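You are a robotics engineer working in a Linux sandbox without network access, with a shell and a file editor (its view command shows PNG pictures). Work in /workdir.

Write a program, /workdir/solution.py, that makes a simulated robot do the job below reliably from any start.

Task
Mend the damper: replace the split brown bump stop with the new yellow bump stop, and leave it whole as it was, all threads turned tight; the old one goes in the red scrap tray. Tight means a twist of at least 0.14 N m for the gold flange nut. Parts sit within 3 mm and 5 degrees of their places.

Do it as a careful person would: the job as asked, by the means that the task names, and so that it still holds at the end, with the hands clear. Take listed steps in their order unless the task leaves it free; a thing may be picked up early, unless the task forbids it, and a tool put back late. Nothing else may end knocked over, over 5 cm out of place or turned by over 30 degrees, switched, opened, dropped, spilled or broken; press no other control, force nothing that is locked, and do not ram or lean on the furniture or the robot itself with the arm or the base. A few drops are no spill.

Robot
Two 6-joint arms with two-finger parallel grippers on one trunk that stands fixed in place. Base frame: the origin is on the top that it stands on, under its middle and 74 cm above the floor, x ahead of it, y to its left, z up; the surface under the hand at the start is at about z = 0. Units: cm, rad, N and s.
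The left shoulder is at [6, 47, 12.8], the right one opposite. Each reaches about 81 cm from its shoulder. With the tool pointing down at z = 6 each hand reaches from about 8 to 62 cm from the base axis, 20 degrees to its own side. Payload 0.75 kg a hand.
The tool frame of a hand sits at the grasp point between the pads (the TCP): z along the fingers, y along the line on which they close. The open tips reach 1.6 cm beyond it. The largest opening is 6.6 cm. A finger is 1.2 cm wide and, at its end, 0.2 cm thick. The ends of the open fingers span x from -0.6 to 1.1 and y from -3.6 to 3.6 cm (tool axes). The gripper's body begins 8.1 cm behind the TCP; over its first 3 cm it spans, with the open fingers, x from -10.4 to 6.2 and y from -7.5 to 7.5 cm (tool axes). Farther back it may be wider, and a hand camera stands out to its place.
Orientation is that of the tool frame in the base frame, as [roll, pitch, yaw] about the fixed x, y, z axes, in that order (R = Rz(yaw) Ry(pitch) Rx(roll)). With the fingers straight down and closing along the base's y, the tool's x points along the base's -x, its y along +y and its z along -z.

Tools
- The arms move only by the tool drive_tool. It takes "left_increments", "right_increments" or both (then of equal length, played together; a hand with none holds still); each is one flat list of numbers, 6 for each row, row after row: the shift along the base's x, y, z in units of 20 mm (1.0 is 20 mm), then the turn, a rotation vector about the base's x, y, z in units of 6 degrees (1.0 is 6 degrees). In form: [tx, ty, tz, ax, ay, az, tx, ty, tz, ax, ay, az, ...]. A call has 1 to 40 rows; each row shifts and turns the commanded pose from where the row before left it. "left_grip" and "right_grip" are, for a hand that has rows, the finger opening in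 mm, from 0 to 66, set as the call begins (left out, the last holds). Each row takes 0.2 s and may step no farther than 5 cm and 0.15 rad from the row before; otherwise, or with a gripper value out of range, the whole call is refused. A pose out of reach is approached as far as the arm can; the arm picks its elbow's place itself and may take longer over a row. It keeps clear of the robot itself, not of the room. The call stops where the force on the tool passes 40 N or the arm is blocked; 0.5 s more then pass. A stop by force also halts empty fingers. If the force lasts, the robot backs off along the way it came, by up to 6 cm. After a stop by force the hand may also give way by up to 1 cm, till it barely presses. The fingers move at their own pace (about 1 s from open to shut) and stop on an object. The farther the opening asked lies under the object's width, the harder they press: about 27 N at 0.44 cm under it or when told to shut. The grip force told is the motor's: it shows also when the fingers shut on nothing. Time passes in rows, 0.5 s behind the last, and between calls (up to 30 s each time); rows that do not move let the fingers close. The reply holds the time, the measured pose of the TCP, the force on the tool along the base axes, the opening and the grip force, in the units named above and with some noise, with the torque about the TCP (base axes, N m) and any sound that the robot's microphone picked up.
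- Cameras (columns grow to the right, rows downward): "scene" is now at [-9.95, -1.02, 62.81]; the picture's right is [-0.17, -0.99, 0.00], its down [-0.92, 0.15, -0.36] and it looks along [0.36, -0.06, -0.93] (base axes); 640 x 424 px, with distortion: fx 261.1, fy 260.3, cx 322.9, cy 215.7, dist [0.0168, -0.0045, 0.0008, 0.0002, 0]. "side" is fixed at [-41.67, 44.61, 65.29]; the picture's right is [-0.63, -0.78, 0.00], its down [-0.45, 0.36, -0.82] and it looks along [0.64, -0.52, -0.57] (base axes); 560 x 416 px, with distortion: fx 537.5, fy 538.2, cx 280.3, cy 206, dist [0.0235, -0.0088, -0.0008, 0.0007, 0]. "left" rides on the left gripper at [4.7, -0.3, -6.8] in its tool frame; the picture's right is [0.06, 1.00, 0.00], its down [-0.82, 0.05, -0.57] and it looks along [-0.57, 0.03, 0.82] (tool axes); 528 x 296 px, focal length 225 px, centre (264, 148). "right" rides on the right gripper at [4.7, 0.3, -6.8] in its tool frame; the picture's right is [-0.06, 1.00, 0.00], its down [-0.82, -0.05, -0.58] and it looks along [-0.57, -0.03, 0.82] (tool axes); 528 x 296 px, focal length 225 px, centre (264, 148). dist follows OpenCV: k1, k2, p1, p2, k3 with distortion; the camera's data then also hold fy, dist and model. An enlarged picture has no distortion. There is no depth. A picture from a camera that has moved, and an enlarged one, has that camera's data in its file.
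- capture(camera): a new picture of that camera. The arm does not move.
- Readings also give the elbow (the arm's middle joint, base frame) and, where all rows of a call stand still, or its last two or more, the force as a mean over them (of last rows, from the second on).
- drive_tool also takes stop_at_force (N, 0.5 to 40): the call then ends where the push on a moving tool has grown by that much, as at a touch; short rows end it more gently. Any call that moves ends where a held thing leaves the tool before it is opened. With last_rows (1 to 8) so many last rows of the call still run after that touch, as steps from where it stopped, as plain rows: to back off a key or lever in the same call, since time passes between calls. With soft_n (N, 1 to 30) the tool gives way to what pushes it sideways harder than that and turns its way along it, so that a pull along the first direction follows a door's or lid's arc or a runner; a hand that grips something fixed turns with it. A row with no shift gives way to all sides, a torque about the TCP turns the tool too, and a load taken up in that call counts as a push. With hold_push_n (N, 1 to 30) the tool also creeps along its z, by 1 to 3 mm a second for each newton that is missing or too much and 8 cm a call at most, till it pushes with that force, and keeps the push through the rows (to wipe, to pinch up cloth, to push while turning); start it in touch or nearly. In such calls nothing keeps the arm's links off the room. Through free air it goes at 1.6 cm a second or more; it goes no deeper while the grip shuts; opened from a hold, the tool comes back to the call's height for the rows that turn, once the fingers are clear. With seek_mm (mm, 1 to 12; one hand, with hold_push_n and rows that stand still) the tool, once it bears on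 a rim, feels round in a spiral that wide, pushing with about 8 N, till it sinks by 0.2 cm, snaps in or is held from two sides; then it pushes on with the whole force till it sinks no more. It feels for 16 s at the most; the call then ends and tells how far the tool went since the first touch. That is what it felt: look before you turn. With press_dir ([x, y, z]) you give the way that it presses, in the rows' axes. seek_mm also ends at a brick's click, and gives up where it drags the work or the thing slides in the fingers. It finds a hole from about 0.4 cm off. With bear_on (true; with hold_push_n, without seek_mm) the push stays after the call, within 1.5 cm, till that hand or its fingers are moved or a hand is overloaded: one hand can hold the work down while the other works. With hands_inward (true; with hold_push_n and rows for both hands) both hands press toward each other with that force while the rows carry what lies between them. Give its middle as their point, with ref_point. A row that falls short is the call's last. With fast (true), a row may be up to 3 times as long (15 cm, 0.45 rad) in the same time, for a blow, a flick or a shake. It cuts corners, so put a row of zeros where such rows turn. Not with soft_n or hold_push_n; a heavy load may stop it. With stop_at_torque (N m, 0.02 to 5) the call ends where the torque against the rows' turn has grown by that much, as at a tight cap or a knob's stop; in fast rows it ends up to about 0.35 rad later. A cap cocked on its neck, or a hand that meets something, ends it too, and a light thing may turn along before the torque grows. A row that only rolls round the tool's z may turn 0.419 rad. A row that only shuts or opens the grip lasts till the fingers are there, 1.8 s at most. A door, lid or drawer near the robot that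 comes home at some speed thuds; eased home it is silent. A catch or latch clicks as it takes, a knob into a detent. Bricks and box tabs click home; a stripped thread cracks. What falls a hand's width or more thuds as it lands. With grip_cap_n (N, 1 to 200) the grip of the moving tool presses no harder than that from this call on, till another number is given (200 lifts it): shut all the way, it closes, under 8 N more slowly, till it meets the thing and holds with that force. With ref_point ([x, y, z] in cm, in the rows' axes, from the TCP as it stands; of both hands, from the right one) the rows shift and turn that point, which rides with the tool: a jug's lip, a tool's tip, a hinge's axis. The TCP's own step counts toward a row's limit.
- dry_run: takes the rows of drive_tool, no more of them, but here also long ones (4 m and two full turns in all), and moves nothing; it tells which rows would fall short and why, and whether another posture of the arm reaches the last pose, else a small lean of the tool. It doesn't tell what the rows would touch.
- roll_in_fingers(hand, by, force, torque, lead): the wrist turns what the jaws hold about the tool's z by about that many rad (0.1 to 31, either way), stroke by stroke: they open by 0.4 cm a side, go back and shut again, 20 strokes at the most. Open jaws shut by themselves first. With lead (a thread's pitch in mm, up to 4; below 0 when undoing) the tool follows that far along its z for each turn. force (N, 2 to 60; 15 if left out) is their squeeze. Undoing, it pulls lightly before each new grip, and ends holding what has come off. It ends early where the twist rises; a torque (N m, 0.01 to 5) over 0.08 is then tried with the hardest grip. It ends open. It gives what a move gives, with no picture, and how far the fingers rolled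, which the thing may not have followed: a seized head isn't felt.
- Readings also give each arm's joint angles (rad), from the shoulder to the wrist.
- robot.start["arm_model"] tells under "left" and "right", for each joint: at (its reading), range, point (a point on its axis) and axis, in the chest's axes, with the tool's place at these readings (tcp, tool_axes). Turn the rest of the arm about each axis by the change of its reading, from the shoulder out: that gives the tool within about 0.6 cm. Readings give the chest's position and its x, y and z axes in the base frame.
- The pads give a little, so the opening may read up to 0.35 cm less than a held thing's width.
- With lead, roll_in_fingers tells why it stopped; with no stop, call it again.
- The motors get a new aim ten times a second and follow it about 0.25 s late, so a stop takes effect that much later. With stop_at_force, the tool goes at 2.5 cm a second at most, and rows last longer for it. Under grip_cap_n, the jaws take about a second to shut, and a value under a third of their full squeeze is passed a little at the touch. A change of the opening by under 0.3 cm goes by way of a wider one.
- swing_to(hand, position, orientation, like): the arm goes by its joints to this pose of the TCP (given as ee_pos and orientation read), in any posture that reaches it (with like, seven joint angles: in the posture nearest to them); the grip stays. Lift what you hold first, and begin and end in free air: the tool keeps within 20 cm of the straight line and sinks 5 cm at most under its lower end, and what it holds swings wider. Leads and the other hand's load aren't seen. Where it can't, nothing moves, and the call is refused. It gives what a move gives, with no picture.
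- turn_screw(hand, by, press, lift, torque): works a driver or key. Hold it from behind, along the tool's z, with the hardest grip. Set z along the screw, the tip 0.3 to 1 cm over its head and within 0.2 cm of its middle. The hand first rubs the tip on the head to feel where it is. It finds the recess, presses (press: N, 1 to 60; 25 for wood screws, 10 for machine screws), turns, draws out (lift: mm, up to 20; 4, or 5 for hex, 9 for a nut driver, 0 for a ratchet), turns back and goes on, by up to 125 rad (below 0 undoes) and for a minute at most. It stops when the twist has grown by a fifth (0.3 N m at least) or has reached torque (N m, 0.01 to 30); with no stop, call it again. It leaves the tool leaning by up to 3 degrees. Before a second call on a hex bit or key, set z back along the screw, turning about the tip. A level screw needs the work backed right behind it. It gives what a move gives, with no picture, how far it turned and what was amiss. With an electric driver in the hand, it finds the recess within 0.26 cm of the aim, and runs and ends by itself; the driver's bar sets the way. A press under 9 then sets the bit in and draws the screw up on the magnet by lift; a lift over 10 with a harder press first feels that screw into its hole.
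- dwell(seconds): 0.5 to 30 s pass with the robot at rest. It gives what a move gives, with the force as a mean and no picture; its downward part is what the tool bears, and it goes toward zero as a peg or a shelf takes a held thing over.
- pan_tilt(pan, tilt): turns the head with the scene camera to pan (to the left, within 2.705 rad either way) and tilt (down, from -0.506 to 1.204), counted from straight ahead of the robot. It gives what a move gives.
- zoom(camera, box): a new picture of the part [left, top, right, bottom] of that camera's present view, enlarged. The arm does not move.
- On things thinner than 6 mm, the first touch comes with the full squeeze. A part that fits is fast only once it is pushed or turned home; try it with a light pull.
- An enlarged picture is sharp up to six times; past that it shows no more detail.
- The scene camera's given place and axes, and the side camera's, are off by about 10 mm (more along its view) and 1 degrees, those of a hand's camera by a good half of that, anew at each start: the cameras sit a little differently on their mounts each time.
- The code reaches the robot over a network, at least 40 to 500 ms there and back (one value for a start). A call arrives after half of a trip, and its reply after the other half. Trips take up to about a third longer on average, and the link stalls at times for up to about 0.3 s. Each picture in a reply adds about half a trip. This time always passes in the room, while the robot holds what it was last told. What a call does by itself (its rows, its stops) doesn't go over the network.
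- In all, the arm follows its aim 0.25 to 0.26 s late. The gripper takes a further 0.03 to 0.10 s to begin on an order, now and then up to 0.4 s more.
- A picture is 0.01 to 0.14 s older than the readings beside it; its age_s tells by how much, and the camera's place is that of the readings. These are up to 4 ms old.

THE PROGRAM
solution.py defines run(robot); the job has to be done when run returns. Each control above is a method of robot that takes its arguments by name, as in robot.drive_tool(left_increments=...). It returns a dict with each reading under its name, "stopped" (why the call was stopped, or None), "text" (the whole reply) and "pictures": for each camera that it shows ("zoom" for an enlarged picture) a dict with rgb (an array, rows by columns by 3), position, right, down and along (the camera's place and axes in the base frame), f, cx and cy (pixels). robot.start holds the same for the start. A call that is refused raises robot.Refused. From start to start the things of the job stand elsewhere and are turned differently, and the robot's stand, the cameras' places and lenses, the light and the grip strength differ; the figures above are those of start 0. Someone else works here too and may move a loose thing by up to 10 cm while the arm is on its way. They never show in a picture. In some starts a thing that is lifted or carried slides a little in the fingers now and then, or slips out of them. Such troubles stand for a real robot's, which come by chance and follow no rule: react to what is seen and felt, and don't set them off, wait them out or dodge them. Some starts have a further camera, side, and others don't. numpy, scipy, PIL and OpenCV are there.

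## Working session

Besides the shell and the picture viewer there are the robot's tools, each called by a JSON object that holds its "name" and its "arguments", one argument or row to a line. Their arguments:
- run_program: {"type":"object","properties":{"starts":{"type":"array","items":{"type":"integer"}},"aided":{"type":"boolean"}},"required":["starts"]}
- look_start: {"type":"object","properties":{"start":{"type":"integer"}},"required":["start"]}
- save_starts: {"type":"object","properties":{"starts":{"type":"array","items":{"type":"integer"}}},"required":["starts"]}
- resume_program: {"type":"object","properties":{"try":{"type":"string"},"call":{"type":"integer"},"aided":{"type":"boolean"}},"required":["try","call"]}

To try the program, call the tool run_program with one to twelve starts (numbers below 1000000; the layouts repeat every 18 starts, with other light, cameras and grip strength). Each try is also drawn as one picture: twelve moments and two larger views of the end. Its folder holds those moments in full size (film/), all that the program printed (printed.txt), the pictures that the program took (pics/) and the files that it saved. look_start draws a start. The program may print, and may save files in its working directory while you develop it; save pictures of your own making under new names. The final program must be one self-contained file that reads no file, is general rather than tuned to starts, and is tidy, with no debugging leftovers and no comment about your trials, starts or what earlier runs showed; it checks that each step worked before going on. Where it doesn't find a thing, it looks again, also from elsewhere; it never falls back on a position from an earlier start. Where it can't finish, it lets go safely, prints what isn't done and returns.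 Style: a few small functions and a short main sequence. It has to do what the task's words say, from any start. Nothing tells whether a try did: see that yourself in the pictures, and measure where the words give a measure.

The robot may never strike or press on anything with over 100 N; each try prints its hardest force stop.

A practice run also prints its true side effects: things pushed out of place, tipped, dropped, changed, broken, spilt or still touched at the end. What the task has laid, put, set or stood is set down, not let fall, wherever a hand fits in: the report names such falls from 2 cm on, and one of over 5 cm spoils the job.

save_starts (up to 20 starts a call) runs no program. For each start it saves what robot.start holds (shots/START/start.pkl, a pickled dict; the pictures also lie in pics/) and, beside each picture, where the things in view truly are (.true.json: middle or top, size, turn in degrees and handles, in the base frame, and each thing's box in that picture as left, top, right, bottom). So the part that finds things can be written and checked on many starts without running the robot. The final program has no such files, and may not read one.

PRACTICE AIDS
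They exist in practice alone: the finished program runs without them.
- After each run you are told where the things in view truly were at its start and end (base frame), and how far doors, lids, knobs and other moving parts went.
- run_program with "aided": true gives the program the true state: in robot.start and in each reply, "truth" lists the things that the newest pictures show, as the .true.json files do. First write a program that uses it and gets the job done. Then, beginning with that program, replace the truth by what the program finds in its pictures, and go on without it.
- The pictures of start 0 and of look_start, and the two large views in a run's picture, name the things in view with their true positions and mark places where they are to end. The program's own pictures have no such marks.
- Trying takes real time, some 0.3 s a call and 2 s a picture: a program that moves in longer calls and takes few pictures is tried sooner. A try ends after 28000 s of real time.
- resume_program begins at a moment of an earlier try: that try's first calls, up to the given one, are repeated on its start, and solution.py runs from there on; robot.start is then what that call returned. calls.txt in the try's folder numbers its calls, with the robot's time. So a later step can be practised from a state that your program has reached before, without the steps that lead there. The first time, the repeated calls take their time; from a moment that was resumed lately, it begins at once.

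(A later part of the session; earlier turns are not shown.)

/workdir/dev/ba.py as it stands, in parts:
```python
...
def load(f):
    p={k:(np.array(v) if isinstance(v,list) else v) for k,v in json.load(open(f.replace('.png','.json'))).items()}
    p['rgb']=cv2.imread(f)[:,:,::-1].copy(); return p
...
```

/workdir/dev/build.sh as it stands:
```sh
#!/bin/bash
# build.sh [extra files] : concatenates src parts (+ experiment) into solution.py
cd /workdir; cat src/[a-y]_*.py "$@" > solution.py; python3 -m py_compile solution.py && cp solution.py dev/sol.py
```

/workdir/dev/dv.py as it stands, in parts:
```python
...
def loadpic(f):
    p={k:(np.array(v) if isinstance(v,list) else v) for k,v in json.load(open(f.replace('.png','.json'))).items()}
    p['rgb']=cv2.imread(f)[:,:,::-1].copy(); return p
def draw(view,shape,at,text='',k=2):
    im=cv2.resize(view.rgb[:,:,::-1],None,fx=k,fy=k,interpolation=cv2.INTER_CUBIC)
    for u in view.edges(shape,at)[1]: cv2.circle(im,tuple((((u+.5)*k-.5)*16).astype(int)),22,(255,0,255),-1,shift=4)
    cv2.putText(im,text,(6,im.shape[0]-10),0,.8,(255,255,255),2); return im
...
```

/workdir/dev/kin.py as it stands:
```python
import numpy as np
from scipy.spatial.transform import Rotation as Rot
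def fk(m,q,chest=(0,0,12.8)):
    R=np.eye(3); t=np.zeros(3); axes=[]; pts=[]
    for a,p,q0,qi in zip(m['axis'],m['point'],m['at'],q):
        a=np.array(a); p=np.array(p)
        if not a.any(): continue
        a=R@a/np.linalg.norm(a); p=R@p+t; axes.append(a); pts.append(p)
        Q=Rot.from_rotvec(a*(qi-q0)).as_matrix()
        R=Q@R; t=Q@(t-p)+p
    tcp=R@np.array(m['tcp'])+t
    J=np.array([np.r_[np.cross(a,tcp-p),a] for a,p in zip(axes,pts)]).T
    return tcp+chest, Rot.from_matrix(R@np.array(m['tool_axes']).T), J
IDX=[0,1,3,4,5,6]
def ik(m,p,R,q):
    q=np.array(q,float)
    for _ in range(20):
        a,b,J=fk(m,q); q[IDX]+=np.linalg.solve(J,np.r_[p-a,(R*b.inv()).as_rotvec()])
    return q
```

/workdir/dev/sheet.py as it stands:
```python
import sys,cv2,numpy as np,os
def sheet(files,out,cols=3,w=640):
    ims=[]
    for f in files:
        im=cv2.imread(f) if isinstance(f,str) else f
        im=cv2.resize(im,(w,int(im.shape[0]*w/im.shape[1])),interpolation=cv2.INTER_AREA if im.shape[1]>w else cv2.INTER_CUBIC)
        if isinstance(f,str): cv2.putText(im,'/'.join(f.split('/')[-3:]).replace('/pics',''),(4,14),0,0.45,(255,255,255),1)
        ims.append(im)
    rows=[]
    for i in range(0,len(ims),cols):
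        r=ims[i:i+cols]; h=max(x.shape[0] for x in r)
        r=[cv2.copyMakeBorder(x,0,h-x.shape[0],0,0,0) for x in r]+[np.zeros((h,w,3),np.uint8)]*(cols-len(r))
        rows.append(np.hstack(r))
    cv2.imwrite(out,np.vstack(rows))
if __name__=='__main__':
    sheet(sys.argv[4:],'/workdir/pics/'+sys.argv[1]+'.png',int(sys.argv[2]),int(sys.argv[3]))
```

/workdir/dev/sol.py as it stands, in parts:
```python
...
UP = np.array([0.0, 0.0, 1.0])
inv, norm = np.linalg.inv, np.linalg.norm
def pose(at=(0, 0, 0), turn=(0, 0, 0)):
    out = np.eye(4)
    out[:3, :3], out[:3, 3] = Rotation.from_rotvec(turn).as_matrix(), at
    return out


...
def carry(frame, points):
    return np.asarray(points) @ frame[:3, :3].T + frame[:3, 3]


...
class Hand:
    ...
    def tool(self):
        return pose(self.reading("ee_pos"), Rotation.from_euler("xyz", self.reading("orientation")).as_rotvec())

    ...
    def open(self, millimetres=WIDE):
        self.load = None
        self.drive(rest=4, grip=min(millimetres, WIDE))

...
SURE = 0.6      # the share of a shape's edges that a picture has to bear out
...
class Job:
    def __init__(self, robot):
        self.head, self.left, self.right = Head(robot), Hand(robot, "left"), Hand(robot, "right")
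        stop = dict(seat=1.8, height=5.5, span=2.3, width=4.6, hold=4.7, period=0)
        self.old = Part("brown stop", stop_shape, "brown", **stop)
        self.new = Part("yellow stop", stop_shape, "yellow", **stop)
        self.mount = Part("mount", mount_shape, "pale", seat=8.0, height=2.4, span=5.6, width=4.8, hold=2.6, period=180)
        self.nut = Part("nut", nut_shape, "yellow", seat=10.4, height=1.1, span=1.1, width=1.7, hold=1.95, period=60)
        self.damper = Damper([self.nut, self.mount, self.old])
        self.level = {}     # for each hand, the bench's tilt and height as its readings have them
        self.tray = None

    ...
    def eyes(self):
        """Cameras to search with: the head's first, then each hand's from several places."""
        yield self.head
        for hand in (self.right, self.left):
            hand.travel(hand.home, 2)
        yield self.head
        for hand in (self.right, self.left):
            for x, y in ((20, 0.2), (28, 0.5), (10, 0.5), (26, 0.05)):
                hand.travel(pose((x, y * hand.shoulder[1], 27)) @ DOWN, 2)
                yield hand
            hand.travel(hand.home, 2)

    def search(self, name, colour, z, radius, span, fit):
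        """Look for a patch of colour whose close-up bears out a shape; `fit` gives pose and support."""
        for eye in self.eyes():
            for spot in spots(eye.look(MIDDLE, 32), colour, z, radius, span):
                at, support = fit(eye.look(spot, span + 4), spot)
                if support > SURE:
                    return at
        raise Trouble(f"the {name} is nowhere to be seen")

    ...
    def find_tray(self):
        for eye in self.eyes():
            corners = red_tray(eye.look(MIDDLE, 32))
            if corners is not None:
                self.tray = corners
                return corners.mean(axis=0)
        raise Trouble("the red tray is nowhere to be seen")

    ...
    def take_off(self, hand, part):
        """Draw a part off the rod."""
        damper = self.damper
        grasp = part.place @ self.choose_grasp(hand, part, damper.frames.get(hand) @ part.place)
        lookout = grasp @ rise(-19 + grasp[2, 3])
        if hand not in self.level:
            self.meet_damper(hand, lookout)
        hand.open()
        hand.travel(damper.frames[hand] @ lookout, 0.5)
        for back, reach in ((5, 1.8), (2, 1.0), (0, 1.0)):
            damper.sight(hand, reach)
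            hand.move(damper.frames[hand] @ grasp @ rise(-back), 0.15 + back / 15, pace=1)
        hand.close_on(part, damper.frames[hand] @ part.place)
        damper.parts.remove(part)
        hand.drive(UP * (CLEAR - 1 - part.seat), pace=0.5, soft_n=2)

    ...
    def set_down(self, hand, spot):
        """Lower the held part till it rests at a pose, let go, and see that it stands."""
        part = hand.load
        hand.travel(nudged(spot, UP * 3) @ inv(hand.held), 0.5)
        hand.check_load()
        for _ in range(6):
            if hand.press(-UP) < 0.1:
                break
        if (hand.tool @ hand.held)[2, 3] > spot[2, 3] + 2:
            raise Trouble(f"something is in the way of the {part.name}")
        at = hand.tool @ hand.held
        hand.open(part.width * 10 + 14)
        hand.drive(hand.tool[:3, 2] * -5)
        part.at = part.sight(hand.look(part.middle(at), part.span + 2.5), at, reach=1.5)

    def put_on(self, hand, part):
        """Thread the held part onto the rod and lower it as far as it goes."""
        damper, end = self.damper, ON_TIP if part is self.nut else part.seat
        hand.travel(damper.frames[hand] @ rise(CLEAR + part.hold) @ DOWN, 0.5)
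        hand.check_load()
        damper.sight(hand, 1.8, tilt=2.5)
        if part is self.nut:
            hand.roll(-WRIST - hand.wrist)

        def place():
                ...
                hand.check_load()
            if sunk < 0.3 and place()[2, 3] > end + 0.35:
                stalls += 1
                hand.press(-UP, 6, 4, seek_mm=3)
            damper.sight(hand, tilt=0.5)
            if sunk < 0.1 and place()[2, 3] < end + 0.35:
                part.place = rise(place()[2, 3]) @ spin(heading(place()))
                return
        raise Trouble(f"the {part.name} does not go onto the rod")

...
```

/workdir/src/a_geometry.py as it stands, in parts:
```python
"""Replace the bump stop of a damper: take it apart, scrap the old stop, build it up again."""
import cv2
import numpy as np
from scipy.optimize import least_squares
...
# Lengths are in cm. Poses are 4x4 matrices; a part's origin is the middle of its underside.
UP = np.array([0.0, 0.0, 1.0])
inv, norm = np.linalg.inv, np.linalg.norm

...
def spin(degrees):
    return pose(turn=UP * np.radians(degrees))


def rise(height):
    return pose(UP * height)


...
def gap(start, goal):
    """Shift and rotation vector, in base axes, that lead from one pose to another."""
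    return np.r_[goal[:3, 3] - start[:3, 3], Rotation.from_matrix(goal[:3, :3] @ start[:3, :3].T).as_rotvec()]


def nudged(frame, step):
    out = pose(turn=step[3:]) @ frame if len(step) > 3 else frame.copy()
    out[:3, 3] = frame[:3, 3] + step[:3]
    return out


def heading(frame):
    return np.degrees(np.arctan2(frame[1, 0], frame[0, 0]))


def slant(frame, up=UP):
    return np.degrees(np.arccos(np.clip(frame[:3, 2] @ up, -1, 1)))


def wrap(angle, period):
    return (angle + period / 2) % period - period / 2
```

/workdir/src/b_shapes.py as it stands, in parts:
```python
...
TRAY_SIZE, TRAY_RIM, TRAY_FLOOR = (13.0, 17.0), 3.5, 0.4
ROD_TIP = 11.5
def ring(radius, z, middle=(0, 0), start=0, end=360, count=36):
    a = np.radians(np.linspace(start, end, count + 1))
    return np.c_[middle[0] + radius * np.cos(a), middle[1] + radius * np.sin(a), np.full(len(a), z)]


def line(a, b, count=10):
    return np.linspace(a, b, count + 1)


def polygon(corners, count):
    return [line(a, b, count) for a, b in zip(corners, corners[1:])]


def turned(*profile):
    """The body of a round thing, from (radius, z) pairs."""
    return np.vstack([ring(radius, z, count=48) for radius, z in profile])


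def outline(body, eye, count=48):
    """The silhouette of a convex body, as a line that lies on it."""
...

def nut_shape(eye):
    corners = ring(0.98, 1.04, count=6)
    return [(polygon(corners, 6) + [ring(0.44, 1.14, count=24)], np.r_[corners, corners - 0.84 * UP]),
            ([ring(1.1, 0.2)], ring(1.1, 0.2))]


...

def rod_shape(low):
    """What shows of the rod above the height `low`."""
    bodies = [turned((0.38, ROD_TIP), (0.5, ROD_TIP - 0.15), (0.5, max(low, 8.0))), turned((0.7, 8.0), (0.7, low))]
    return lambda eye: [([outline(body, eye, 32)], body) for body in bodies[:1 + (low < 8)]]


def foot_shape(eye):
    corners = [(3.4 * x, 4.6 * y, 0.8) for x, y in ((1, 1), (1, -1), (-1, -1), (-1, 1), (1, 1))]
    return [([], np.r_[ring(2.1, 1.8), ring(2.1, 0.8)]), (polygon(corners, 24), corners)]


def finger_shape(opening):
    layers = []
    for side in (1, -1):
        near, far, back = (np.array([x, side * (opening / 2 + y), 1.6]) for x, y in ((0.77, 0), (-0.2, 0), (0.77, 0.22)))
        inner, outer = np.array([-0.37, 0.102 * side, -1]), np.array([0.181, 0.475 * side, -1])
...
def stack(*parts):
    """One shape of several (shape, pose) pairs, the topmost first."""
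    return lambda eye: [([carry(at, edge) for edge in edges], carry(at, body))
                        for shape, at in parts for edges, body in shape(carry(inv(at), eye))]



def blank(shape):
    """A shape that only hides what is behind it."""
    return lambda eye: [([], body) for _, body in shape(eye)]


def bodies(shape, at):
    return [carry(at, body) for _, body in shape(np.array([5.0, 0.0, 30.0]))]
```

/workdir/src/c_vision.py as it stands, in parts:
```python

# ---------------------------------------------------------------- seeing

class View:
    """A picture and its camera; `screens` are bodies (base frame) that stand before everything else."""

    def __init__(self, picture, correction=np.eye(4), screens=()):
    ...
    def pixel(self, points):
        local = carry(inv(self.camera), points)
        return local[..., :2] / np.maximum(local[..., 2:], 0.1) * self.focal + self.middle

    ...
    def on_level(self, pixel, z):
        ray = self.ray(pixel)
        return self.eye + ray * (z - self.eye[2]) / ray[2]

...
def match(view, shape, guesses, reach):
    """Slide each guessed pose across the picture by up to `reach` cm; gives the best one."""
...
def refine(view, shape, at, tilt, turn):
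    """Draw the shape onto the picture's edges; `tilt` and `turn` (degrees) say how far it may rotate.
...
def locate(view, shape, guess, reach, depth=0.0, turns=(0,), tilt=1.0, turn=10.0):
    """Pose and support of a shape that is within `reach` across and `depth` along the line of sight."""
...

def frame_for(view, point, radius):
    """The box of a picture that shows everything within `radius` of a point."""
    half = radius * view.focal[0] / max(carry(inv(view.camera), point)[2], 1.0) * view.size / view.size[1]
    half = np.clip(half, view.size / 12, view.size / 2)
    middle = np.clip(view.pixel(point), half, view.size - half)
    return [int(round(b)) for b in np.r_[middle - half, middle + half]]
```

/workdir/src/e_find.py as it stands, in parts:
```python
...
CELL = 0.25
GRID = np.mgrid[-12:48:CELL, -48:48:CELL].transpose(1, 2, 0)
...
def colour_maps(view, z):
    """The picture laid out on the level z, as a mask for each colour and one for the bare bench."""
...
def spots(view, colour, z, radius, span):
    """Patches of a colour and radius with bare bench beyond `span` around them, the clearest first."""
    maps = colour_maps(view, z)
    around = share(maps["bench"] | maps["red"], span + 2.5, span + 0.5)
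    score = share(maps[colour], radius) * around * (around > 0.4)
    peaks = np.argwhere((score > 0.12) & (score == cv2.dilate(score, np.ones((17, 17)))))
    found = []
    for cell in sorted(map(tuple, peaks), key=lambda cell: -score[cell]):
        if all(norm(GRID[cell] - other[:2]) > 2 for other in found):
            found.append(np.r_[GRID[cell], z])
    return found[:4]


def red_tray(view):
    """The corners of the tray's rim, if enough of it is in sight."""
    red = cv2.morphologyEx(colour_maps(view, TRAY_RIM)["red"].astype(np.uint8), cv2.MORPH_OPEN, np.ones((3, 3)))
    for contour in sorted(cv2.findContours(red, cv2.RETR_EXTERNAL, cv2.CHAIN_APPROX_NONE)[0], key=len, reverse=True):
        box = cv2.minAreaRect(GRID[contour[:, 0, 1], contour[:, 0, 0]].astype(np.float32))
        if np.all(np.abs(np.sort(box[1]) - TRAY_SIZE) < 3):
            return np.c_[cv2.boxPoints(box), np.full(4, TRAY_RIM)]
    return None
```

```bash
cd /workdir && cat dev/dbg.py dev/dv.py dev/t5.py; grep -h "open [12]\.[789]\|open 2\." runs/020_*/trace.txt | grep grip_nut | cut -c1-140; cat runs/020_start6/calls.txt | awk '{print $4}' | sort | uniq -c
```

```text
import pickle
np.set_printoptions(precision=2, suppress=True, linewidth=170)
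def deg(g): return np.r_[g[:3], np.degrees(g[3:])]
def truth(r, name):
    for t in r.get('truth', []):
        if t['name'] == name: return t
def show(h, tag='', text=False):
    r = h.reply; k = h.side
    print(tag, 't', r['time'], deg(gap(DOWN, h.tool)), 'F', r[k+'_wrist_force'], 'M', r[k+'_moment'], 'open', r[k+'_opening'], r[k+'_gripper_force'], 'stop', r['stopped'])
    if text: print('   TEXT', [l for l in r['text'].split('\n') if not l.startswith(('left_', 'right_', 'chest', 'head', 'time'))])
_n = [0]; _cams = {}
def snap(view, shape, at, text=''):
    im = cv2.resize(view.rgb[:, :, ::-1], None, fx=2, fy=2, interpolation=cv2.INTER_CUBIC)
    if shape is not None:
        for u in view.edges(shape, at)[1]: cv2.circle(im, tuple((((u+.5)*2-.5)*16).astype(int)), 22, (255, 0, 255), -1, shift=4)
    cv2.putText(im, text, (6, im.shape[0]-10), 0, .8, (255, 255, 255), 2)
    _n[0] += 1; cv2.imwrite(f'fit_{_n[0]:03d}.jpg', im)
def watch(robot, point, radius=5, cam='scene'):
    if cam not in _cams: _cams[cam] = View(robot.start['pictures'][cam]) if cam in robot.start.get('pictures', {}) else View(robot.capture(camera=cam)['pictures'][cam])
    v = _cams[cam]
    r = robot.zoom(camera=cam, box=frame_for(v, np.array(point, float), radius)); snap(View(r['pictures']['zoom']), None, None, cam)
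class Counting:
    """dev only: counts calls, remembers the newest truth"""
    def __init__(self, robot, n=0): self._r, self.n, self.start, self.Refused, self.truth = robot, n, robot.start, robot.Refused, {}; self.note(robot.start)
    def note(self, r):
        for t in r.get('truth', []) or []: self.truth[t['name']] = t
    def __getattr__(self, k):
        f = getattr(self._r, k)
        def call(**a):
            r = f(**a); self.n += 1; self.note(r); return r
        return call
def tr(robot, *names):
    for n in names:
        for k, t in robot.truth.items():
            if n in k and 'centre' in t: print('      truth', n, t['centre'], t['yaw'], t['tilt'])
import os, copy
def checkpoint(robot, tag, **state):
    out = {k: ({a: b for a, b in v.__dict__.items() if a != 'robot' and not callable(b)} if hasattr(v, '__dict__') else v) for k, v in state.items()}
    pickle.dump((robot.n, out), open(f'state_{tag}.pkl', 'wb')); print('CHECKPOINT', tag, 'call', robot.n)
def restore(robot, path):
    robot.n, out = pickle.load(open(path, 'rb')); return out
def rehand(robot, d):
    h = Hand.__new__(Hand); h.__dict__.update(d); h.robot = robot; return h
import sys; sys.path.insert(0,'/workdir/dev')
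from sol import *
import pickle, json, glob, time
from sheet import sheet
np.set_printoptions(precision=3,suppress=True,linewidth=170)
def loadpic(f):
    p={k:(np.array(v) if isinstance(v,list) else v) for k,v in json.load(open(f.replace('.png','.json'))).items()}
    p['rgb']=cv2.imread(f)[:,:,::-1].copy(); return p
def draw(view,shape,at,text='',k=2):
    im=cv2.resize(view.rgb[:,:,::-1],None,fx=k,fy=k,interpolation=cv2.INTER_CUBIC)
    for u in view.edges(shape,at)[1]: cv2.circle(im,tuple((((u+.5)*k-.5)*16).astype(int)),22,(255,0,255),-1,shift=4)
    cv2.putText(im,text,(6,im.shape[0]-10),0,.8,(255,255,255),2); return im
def deg(g): return np.r_[g[:3],np.degrees(g[3:])]
from dv import *
ims=[]
for s in range(18):
    t={x['name']:x for x in json.load(open(f'shots/{s}/pics/000_scene.true.json'))['things']}
    v=View(pickle.load(open(f'shots/{s}/start.pkl','rb'))['pictures']['scene'])
    d=lambda l,n:[round(float(norm(p[:2]-t[n].get('centre',t[n].get('top'))[:2])),1) for p in l]
    tray=red_tray(v)
    print(s,'damper',d(spots(v,'yellow',11,1,7),'top mount'),'stop',d(spots(v,'yellow',3.5,2.2,3.3),'yellow bump stop'),'tray',None if tray is None else d([tray.mean(0)],'scrap'))
    m=colour_maps(v,0); im=np.zeros(GRID.shape[:2]+(3,),np.uint8)
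    for k,c in dict(bench=(120,60,0),pale=(200,200,200),red=(0,0,255),brown=(0,80,160),yellow=(0,255,255)).items(): im[m[k]]=c
    ims.append(im[::-1,::-1])
cv2.imwrite('pics/a.png',np.vstack([np.hstack([ims[i] for i in r]) for r in ((0,1,4,5),(9,12,13,16))]))
[351 502s]    grip_nut  10.62 152 open 2.02 27.1 q7 -2.321 ([18.0, 0.0, 11.2], 67.0, 0)
[405 567s]    grip_nut  10.77 91 open 2.0 33.2 q7 -2.445 ([23.0, -10.0, 11.4], 65.0, 0)
[307 455s]    grip_nut  10.85 142 open 2.0 33.0 q7 -2.299 ([18.0, -10.0, 11.4], 59.0, 0)
[348 512s]    grip_nut  10.49 -158 open 1.98 33.1 q7 -2.389 ([23.0, -5.0, 11.1], 111.0, 0)
[365 633s]    grip_nut  10.54 -157 open 2.0 32.3 q7 -2.339 ([23.0, -10.0, 11.1], -122.0, 0)
    297 drive_tool
     84 zoom
```

```bash
cd /workdir
cat > dev/t6.py <<'E'
from dv import *
from kin import fk
def joints(tool, shoulder):
    wrist = carry(tool, -20.6 * UP) - shoulder
    out = wrist * [1, 1, 0] / norm(wrist[:2])
    pitch = np.arcsin(wrist[2] / norm(wrist)) + np.arccos(min(norm(wrist) / 60.6, 1))
    forearm = wrist - 30.3 * (out * np.cos(pitch) + UP * np.sin(pitch))
    x, y, z = forearm @ tool[:3, :3]
    return norm(wrist), np.degrees(pitch), np.arctan2(np.hypot(x, y), z), np.arctan2(y, -x)
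d=pickle.load(open('shots/0/start.pkl','rb'))
rng=np.random.default_rng(0)
for side in ('left','right'):
  m=d['arm_model'][side]
  for k in range(4):
    q=np.array(m['at'])+rng.normal(0,.4,7)*[1,1,0,1,2,1,3]
    p,R,_=fk(m,q); T=pose(p,R.as_rotvec())
    print(side,np.round(q,2),np.round(joints(T,np.array([6,47 if side=='left' else -47,12.8])),2))
E
python3 dev/t6.py; ls runs/015_start0 runs/015_start0/pics | head -60 | tr '\n' ' '; cat runs/015_start0/printed.txt | tail -20
```

```text
left [ 1.1   0.13  0.    1.14 -0.43  2.02  2.61] [54.41 71.17  2.05 -2.6 ]
left [ 1.42 -0.1   0.    0.85  0.03  0.94  0.78] [57.17 86.03  0.95 -0.78]
left [ 0.55 -0.11  0.    0.97  0.33  2.29  0.89] [56.61 84.42  2.32 -0.9 ]
left [ 1.59 -0.09  0.    1.46  0.07  1.58 -0.07] [49.21 84.19  1.6   0.06]
right [ 0.87  0.37  0.    0.84 -0.13  2.17  1.3 ] [57.94 56.84  2.2   1.3 ]
right [1.19 0.02 0.   1.24 1.2  1.45 2.86] [52.57 78.31  1.47  2.87]
right [1.59 0.59 0.   0.8  1.17 2.73 3.21] [58.41 43.11  2.75 -3.  ]
right [1.58 0.42 0.   0.93 0.53 1.43 1.52] [56.72 55.12  1.45  1.52]
runs/015_start0: calls.txt film film.png fit_001.jpg fit_002.jpg fit_003.jpg fit_004.jpg fit_005.jpg fit_006.jpg fit_007.jpg fit_008.jpg fit_009.jpg fit_010.jpg fit_011.jpg fit_012.jpg fit_013.jpg fit_014.jpg fit_015.jpg pics printed.txt solution.py state_mount.pkl state_nut.pkl state_started.pkl  runs/015_start0/pics: 304_zoom.json 304_zoom.png 306_zoom.json 306_zoom.png 308_zoom.json 308_zoom.png 322_zoom.json 322_zoom.png 323_zoom.json 323_zoom.png 332_zoom.json 332_zoom.png 341_zoom.json 341_zoom.png 343_zoom.json 343_zoom.png 345_zoom.json 345_zoom.png 347_zoom.json 347_zoom.png 350_zoom.json 350_zoom.png 357_zoom.json 357_zoom.png 359_zoom.json 359_zoom.png 361_zoom.json 361_zoom.png 367_zoom.json 367_zoom.png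 368_zoom.json 368_zoom.png 378_zoom.json grip t 387.8 [ 11.55 -27.13   1.91   1.09   0.77  -3.31] F [-0.1, 0.8, 5.6] M [0.01, 0.02, 0.01] open 1.62 26.7 stop None
held [ 0.03  0.01 -0.1  -0.08  0.47 -0.28] 0.7142857142857143
 sight 0.36 [-0.03  0.06 -0.   -0.12  0.72 -0.1 ] part [ 0.34 -0.52 13.93 -0.08 -0.4  -0.09]
 sight 0.5 [-0.14  0.89 -0.29  0.11  2.12 -1.51] part [   0.32   -1.07   12.77   -3.21    0.89 -114.53]
      truth nut [18.1, 0.0, 12.8] 154.0 1
 sight 0.5 [-0.11  0.03 -0.42 -0.06  0.86  0.92] part [   0.67   -0.3    12.39   -6.8     1.2  -117.34]
      truth nut [18.3, 0.8, 12.0] 152.0 2
 sight 0.49 [-0.07 -0.16 -0.6  -0.33 -0.22  0.3 ] part [   0.94   -0.03   12.73   -6.98    1.73 -116.19]
      truth nut [18.5, 0.9, 11.8] 154.0 6
CHECKPOINT nut call 348
pressed 0.0
pressed t 420.5 [  18.28    1.11   13.24   -4.04    2.65 -119.21] F [0.3, -2.2, 5.4] M [0.03, -0.06, 0.03] open 1.62 27.1 stop None
   TEXT ["right joints allow a turn about the tool's z of: [5.934, 0.0]"]
 sight 0.44 [ 0.05  0.12  0.32  0.03 -0.03  0.29] part [   0.82   -0.29   12.41   -7.39    1.52 -116.42]
      truth nut [18.5, 0.8, 11.8] 154.0 7
rolled t 424.4 [ 18.01   0.91  13.61  -3.55   2.94 -92.02] F [-1.3, -4.6, -1.7] M [0.14, -0.02, 0.02] open 1.62 27.2 stop None
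   TEXT ["right joints allow a turn about the tool's z of: [0.0, -5.934]"]
 sight 0.55 [ 0.08  0.28  0.86  0.16 -1.25  0.27] part [  0.48  -0.79  11.92  -5.46   2.27 -89.59]
      truth nut [18.2, 0.6, 12.2] -179.0 4
CHECKPOINT started call 352
```

```bash
cd /workdir && cp -r src /tmp/src_v1 && cp -r src dev/src_v1 && python3 - <<'E'
import json
for t in json.load(open('shots/0/pics/000_scene.true.json'))['things']: print({k:v for k,v in t.items() if k!='box'})
E
ls runs/015_start0/pics/*.png | tr '\n' ' '; python3 dev/sheet.py s1 4 400 $(ls runs/015_start0/pics/*.png | head -8) runs/020_start0/film/08* runs/020_start7/film/11*
```

```text
{'name': 'yellow bump stop', 'centre': [25.5, -19.5, 2.8], 'size': [4.6, 4.6, 5.5], 'yaw': -28.0, 'tilt': 0, 'foot_top_z': [0.0, 5.5]}
{'name': 'top mount', 'centre': [18.0, 0.0, 9.2], 'size': [11.2, 5.2, 2.4], 'yaw': -90.0, 'tilt': 0, 'foot_top_z': [8.0, 10.4]}
{'name': 'gold flange nut', 'centre': [18.0, 0.0, 10.9], 'size': [2.2, 2.1, 1.1], 'yaw': -90.0, 'tilt': 0, 'foot_top_z': [10.4, 11.5]}
{'name': 'split brown bump stop', 'centre': [18.0, 0.0, 4.6], 'size': [4.6, 4.6, 5.5], 'yaw': -90.0, 'tilt': 0, 'foot_top_z': [1.8, 7.3]}
{'name': 'scrap', 'top': [19.5, 24.0, 0.4], 'size': [16.4, 12.4], 'yaw': -90.0}
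{'name': 'leaflet', 'centre': [45.5, -11.2, 13.3], 'size': [42.0, 19.3, 26.5], 'yaw': -74.0, 'tilt': 0, 'foot_top_z': [0.0, 26.5]}
{'name': 'red scrap tray', 'centre': [19.5, 24.0, 1.8], 'size': [17.0, 13.0, 3.5], 'yaw': -90.0, 'tilt': 0, 'foot_top_z': [0.0, 3.5]}
runs/015_start0/pics/304_zoom.png runs/015_start0/pics/306_zoom.png runs/015_start0/pics/308_zoom.png runs/015_start0/pics/322_zoom.png runs/015_start0/pics/323_zoom.png runs/015_start0/pics/332_zoom.png runs/015_start0/pics/341_zoom.png runs/015_start0/pics/343_zoom.png runs/015_start0/pics/345_zoom.png runs/015_start0/pics/347_zoom.png runs/015_start0/pics/350_zoom.png runs/015_start0/pics/357_zoom.png runs/015_start0/pics/359_zoom.png runs/015_start0/pics/361_zoom.png runs/015_start0/pics/367_zoom.png runs/015_start0/pics/368_zoom.png runs/015_start0/pics/378_zoom.png runs/015_start0/pics/387_zoom.png runs/015_start0/pics/397_zoom.png runs/015_start0/pics/399_zoom.png runs/015_start0/pics/401_zoom.png 
```

View /workdir/pics/s1.png

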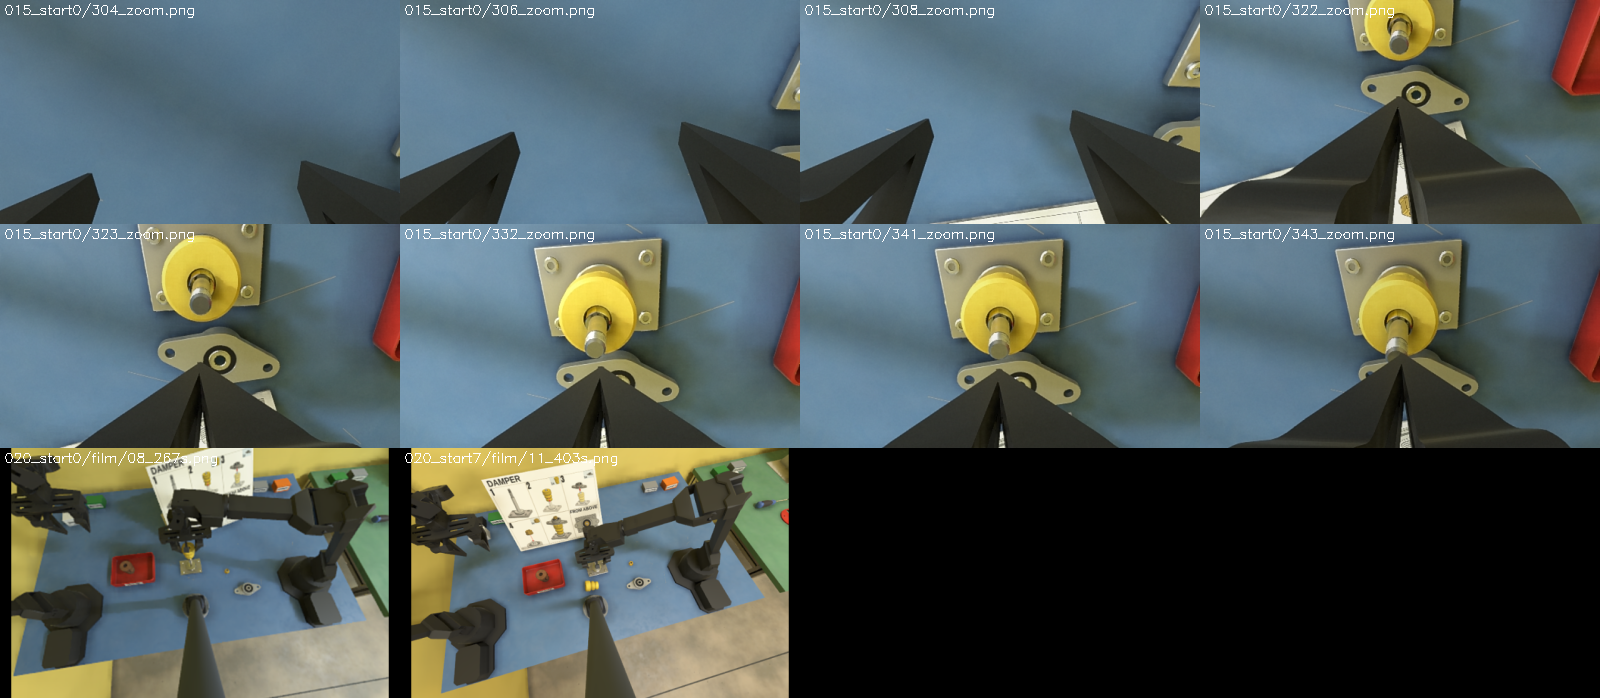

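```bash
cd /workdir && python3 - <<'E'
def sub(path, *pairs):
    s = open(path).read()
    for a, b in pairs:
        assert s.count(a) == 1, (path, a, s.count(a))
        s = s.replace(a, b)
    open(path, 'w').write(s)

sub('src/a_geometry.py',
("import cv2\n", "from collections import namedtuple\nfrom itertools import product\n\nimport cv2\n"),
("UP = np.array([0.0, 0.0, 1.0])\n", "UP, FLAT = np.array([0.0, 0.0, 1.0]), np.array([1.0, 1.0, 0.0])\n"),
("def rise(height):", "def tip(degrees):\n    return pose(turn=(0, np.radians(degrees), 0))\n\n\ndef rise(height):"),
("def wrap(angle, period):", "def unit(vector):\n    return vector / norm(vector)\n\n\ndef wrap(angle, period):"))

s = open('src/b_shapes.py').read()
i, j = s.index("def nut_shape"), s.index("def rod_shape")
s = s[:i] + '''def silhouettes(eye, solids, top, bottom):
    """Layers for convex bodies that lie on one another, the topmost first, with rings on the two end faces."""
    layers = [([outline(solid, eye, 72)], solid) for solid in solids]
    if eye[2] < 0:
        return [(bottom, bottom[0])] * int(eye[2] < -2) + layers[::-1]
    return [(top, top[0])] * int(eye[2] > top[0][0, 2] + 2) + layers


def nut_shape(eye):
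    corners, flange, bore = ring(0.98, 1.04, count=6), turned((1.1, 0), (1.1, 0.2)), ring(0.44, 1.14, count=24)
    if eye[2] < 0.5 * norm(eye[:2]):
        return silhouettes(eye, [turned((0.92, 0.2), (0.92, 1.05)), flange], [bore], [ring(0.44, 0)])
    return [(polygon(corners, 6) + [bore], np.r_[corners, corners - 0.84 * UP]), ([ring(1.1, 0.2)], flange)]


def mount_shape(eye):
    angle = np.degrees(np.arcsin(1.5 / 4.5))
    ends = [ring(1.09, 0.8, (0, y), a + angle, a + 180 - angle, 14) for y, a in ((4.5, 0), (-4.5, 180))]
    waist = ring(2.59, 0.8, start=-angle, end=angle, count=1)
    sides = [line(waist[1] * [sx, sy, 1], ends[0][0] * [sx, sy, 1]) for sx in (1, -1) for sy in (1, -1)]
    holes = [ring(0.455, 0.8, (0, y), count=18) for y in (4.5, -4.5)]
    rim, boss, rubber = np.vstack(ends + sides), turned((2.4, 2.2), (2.4, 0.8)), ring(1.79, 2.2, count=60)
    flange = np.r_[rim, rim * FLAT]
    if eye[2] < 0.5 * norm(eye[:2]):
        return silhouettes(eye, [boss, flange], [rubber], [ring(1.2, 0)] + [hole * FLAT for hole in holes])
    return [([rubber, ring(2.39, 2.2, count=48)], boss), (ends + sides + holes, flange)]


def stop_shape(eye):
    lobes = [turned((2.1, 5.5), (2.3, 5.3), (2.3, 3.9), (1.8, 3.2)),
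             turned((1.7, 3.0), (2.06, 2.4), (2.06, 2.2), (1.5, 1.7)),
             turned((1.4, 1.6), (1.77, 1.05), (1.77, 0.3), (1.4, 0.0))]
    return silhouettes(eye, lobes, [ring(0.75, 5.42)], [ring(0.75, 0.08)])


''' + s[j:]
s = s.replace('''def foot_shape(eye):
    corners = [(3.4 * x, 4.6 * y, 0.8) for x, y in ((1, 1), (1, -1), (-1, -1), (-1, 1), (1, 1))]
    return [([], np.r_[ring(2.1, 1.8), ring(2.1, 0.8)]), (polygon(corners, 24), corners)]
''', '''def foot_shape(eye):
    corners = rectangle((6.8, 9.2), 0.8)
    return [([], turned((2.1, 1.8), (2.1, 0.8))), (polygon(corners, 24), corners)]


def tray_shape(eye):
    rim = polygon(rectangle(TRAY_SIZE, TRAY_RIM), 40)
    return [(rim, np.vstack(rim))]
''').replace('''def turned(*profile):''', '''def rectangle(size, z):
    return np.array([(x * size[0] / 2, y * size[1] / 2, z) for x, y in ((1, 1), (1, -1), (-1, -1), (-1, 1), (1, 1))])


def turned(*profile):''').replace("\n\n\n\ndef blank", "\n\n\ndef blank")
open('src/b_shapes.py', 'w').write(s + "\n")
sub('src/c_vision.py', ("\n\n\n\ndef frame_for", "\n\n\ndef frame_for"))
E
cat > src/d_hand.py <<'E'


# ---------------------------------------------------------------- the head and the hands

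DOWN = tip(180)         # the tool on an upright part, closing along the part's y
WRIST = 2.9             # the wrist's usable turn, either way
CLEAR = ROD_TIP + 3     # the height at which things pass over the damper
WIDE = 6.6              # the largest opening
BODY = np.array([[(2.6, -2.2, -9.0), (7.2, 2.2, -5.8)], [(-10.4, -7.5, -35.0), (6.2, 7.5, -8.1)]])    # camera, gripper
FINGERS = np.array([[(-1.2, -1.3, -0.7), (1.0, 1.3, 1.6)], [(-2.5, -2.7, -3.5), (1.8, 2.7, -0.7)],
                    [(-3.5, -4.2, -8.1), (2.6, 4.2, -3.5)]])                                          # when shut


class Trouble(Exception):
    """A step that did not work."""


def corners_of(boxes):
    return np.array([corner for box in boxes for corner in product(*box.T)])


def clearance(tool, opening, points):
    """How far the hand at this pose stays from some points; below 0 where they are inside it."""
    boxes = np.r_[BODY, FINGERS + [(0, -opening / 2, 0), (0, opening / 2, 0)]]
    local = carry(inv(tool), points)[:, None]
    return np.maximum(boxes[:, 0] - local, local - boxes[:, 1]).max(axis=2).min()


class Head:
    def __init__(self, robot):
        self.robot, self.plain, self.correction = robot, robot.start["pictures"]["scene"], np.eye(4)

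    def look(self, point, radius):
        """An enlarged picture of what lies within `radius` of a point."""
        box = frame_for(View(self.plain, self.correction), point, radius)
        return View(self.robot.zoom(camera="scene", box=box)["pictures"]["zoom"], self.correction)

    def calibrate(self, seen, true):
        """Turn the camera so that a point that it saw at one place comes to lie at the true one."""
        seen, true = (unit(carry(inv(View(self.plain).camera), point)) for point in (seen, true))
        self.correction = pose(turn=np.cross(seen, true))


class Hand:
    def __init__(self, robot, side):
        self.robot, self.side, self.reply = robot, side, robot.start
        self.shoulder = np.array([6.0, 47.0 if side == "left" else -47.0, 12.8])
        self.home = pose((27, self.shoulder[1] / 2, 26)) @ DOWN
        self.plain = robot.start["pictures"][side]
        self.mounting = inv(self.tool) @ View(self.plain).camera
        self.correction = np.eye(4)     # from the camera's given place to its true one
        self.level = np.eye(4)          # the bench's tilt and height, as this arm's readings have them
        self.aim = self.tool            # the orientation last commanded
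        self.load = self.held = self.grip = None    # the part in the fingers, its pose in the tool frame, their grip

    def reading(self, name):
        return np.array(self.reply[f"{self.side}_{name}"])

    @property
    def tool(self):
        return pose(self.reading("ee_pos"), Rotation.from_euler("xyz", self.reading("orientation")).as_rotvec())

    @property
    def wrist(self):
        return self.joints(self.tool)[3]

    @property
    def twist(self):
        """The clockwise torque that the fingers put on what they hold."""
        return -self.reading("moment") @ self.tool[:3, 2]

    def holds(self, grip):
        return -0.7 < self.reading("opening") - grip.width < 0.55 and self.reading("gripper_force") > 5

    def bench(self, point):
        """A frame on the bench, under a point."""
        return nudged(self.level, point * FLAT)

    def joints(self, tool):
        """The wrist's distance, the upper arm's pitch and the wrist's bend and turn that a pose needs."""
        wrist = carry(tool, -20.6 * UP) - self.shoulder
        pitch = np.arcsin(unit(wrist)[2]) + np.arccos(min(norm(wrist) / 60.6, 1))
        x, y, z = (wrist - 30.3 * (unit(wrist * FLAT) * np.cos(pitch) + UP * np.sin(pitch))) @ tool[:3, :3]
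        return norm(wrist), pitch, np.arctan2(np.hypot(x, y), z), np.arctan2(y, -x)

    def lowest(self, tool):
        """The height of the lowest point of the hand and its load, at a pose."""
        load = bodies(self.load.shape, tool @ self.held) if self.load else []
        return np.vstack([carry(tool, corners_of(np.r_[BODY, FINGERS])), *load])[:, 2].min()

    def awkwardness(self, tool, opening, obstacles):
        """A cost for working at a pose; above 1000 where the hand would not fit or the arm not reach."""
        room = clearance(tool, opening, obstacles)
        height = carry(inv(self.bench(tool[:3, 3])) @ tool, corners_of(BODY))[:, 2].min()
        excess = [0, 0.5 - room, 1.5 - height]
        for at in (tool, nudged(tool, UP * (CLEAR + 4 - tool[2, 3]))):
            distance, pitch, bend, turn = self.joints(at)
            excess += [distance - 59, 22 - distance, 10 * (bend - 2.1), 10 * (0.4 - bend), 10 * (abs(turn) - 2.7)]
        elbow_out, swing = max(0, pitch - 1.6), norm(gap(self.tool, tool)[3:])
        return 1000 * (max(excess) > 0) + 300 * max(excess) + 10 * max(0, 2.5 - room) + 40 * elbow_out + 4 * swing

    def drive(self, step=(0, 0, 0), pace=2.0, swing=0.13, rest=0, opening=None, **options):
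        """Shift and turn the commanded pose, by `pace` cm and `swing` rad a row, then stand for `rest` rows."""
        step = np.r_[step, np.zeros(6 - len(step))]
        count = int(np.clip(np.ceil(max(norm(step[:3]) / pace, norm(step[3:]) / swing)), 1, 40 - rest))
        row = np.r_[step[:3] / 2, np.degrees(step[3:]) / 6] / count
        options[f"{self.side}_increments"] = row.tolist() * count + [0.0] * 6 * rest
        if opening is not None:
            options[f"{self.side}_grip"] = 10 * float(min(opening, WIDE))
        self.reply = self.robot.drive_tool(**options)
        self.aim = self.tool if self.reply["stopped"] else nudged(self.aim, step)
        if self.load and not self.holds(self.grip):
            part, self.load = self.load, None
            raise Trouble(f"the {part.name} slipped out of the fingers")
        return self.reply["stopped"]

    def roll(self, angle, swing=0.4, **options):
        """Turn about the fingers' own axis; a positive angle is clockwise from behind the hand."""
        return self.drive(np.r_[0, 0, 0, self.aim[:3, 2] * angle], swing=swing, **options)

    def press(self, way, force=5, seconds=2.0, step=(0, 0, 0), **options):
        """Creep the given way till the tool pushes with `force`; gives how far it went."""
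        before = self.tool[:3, 3]
        self.drive(step, rest=int(seconds * 5) - 1, hold_push_n=force, press_dir=way.tolist(), **options)
        return (self.tool[:3, 3] - before) @ way

    def move(self, goal, within=0.8, pace=2.0):
        """Go to a pose, correcting for the sag and friction of the joints."""
        turn = np.clip(self.joints(goal)[3], -WRIST, WRIST) - self.wrist
        if abs(turn) > 1.5:
            self.roll(turn)
        for _ in range(7):
            miss = gap(self.tool, goal)
            if norm(miss[:3] * [1, 1, 0.6]) < within and norm(miss[3:]) < 0.008 + within / 20:
                return
            if self.drive(miss, pace):
                raise Trouble(f"the {self.side} hand was {self.reply['stopped']}")
        if norm(gap(self.tool, goal)[:3]) > 2:
            raise Trouble(f"the {self.side} hand cannot get there")

    def travel(self, goal, within=0.8):
        """Go to a pose; if it is not near, by way of the free air over the damper."""
        ends, miss = (self.tool, goal), gap(self.tool, goal)
        if norm(miss[:2]) > 2.5 or norm(miss[3:]) > 0.6:
            height = CLEAR + max(at[2, 3] - self.lowest(at) for at in ends)
            for at in ends:
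                if at[2, 3] < height - 1:
                    self.move(nudged(at, UP * (height - at[2, 3])), 1.0)
        self.move(goal, within)

    def go_home(self):
        self.travel(self.home, 2)

    def close_on(self, part, at):
        self.grip = part.grip_for(at)
        self.drive(rest=4, opening=0)
        if not self.holds(self.grip):
            raise Trouble(f"the fingers missed the {part.name}")
        self.load, self.held = part, inv(self.tool) @ at

    def open(self, opening):
        self.load = None
        self.drive(rest=4, opening=opening)

    def let_go(self):
        self.open(self.reading("opening") + 1.6)

    def look(self, point, radius, past_load=True):
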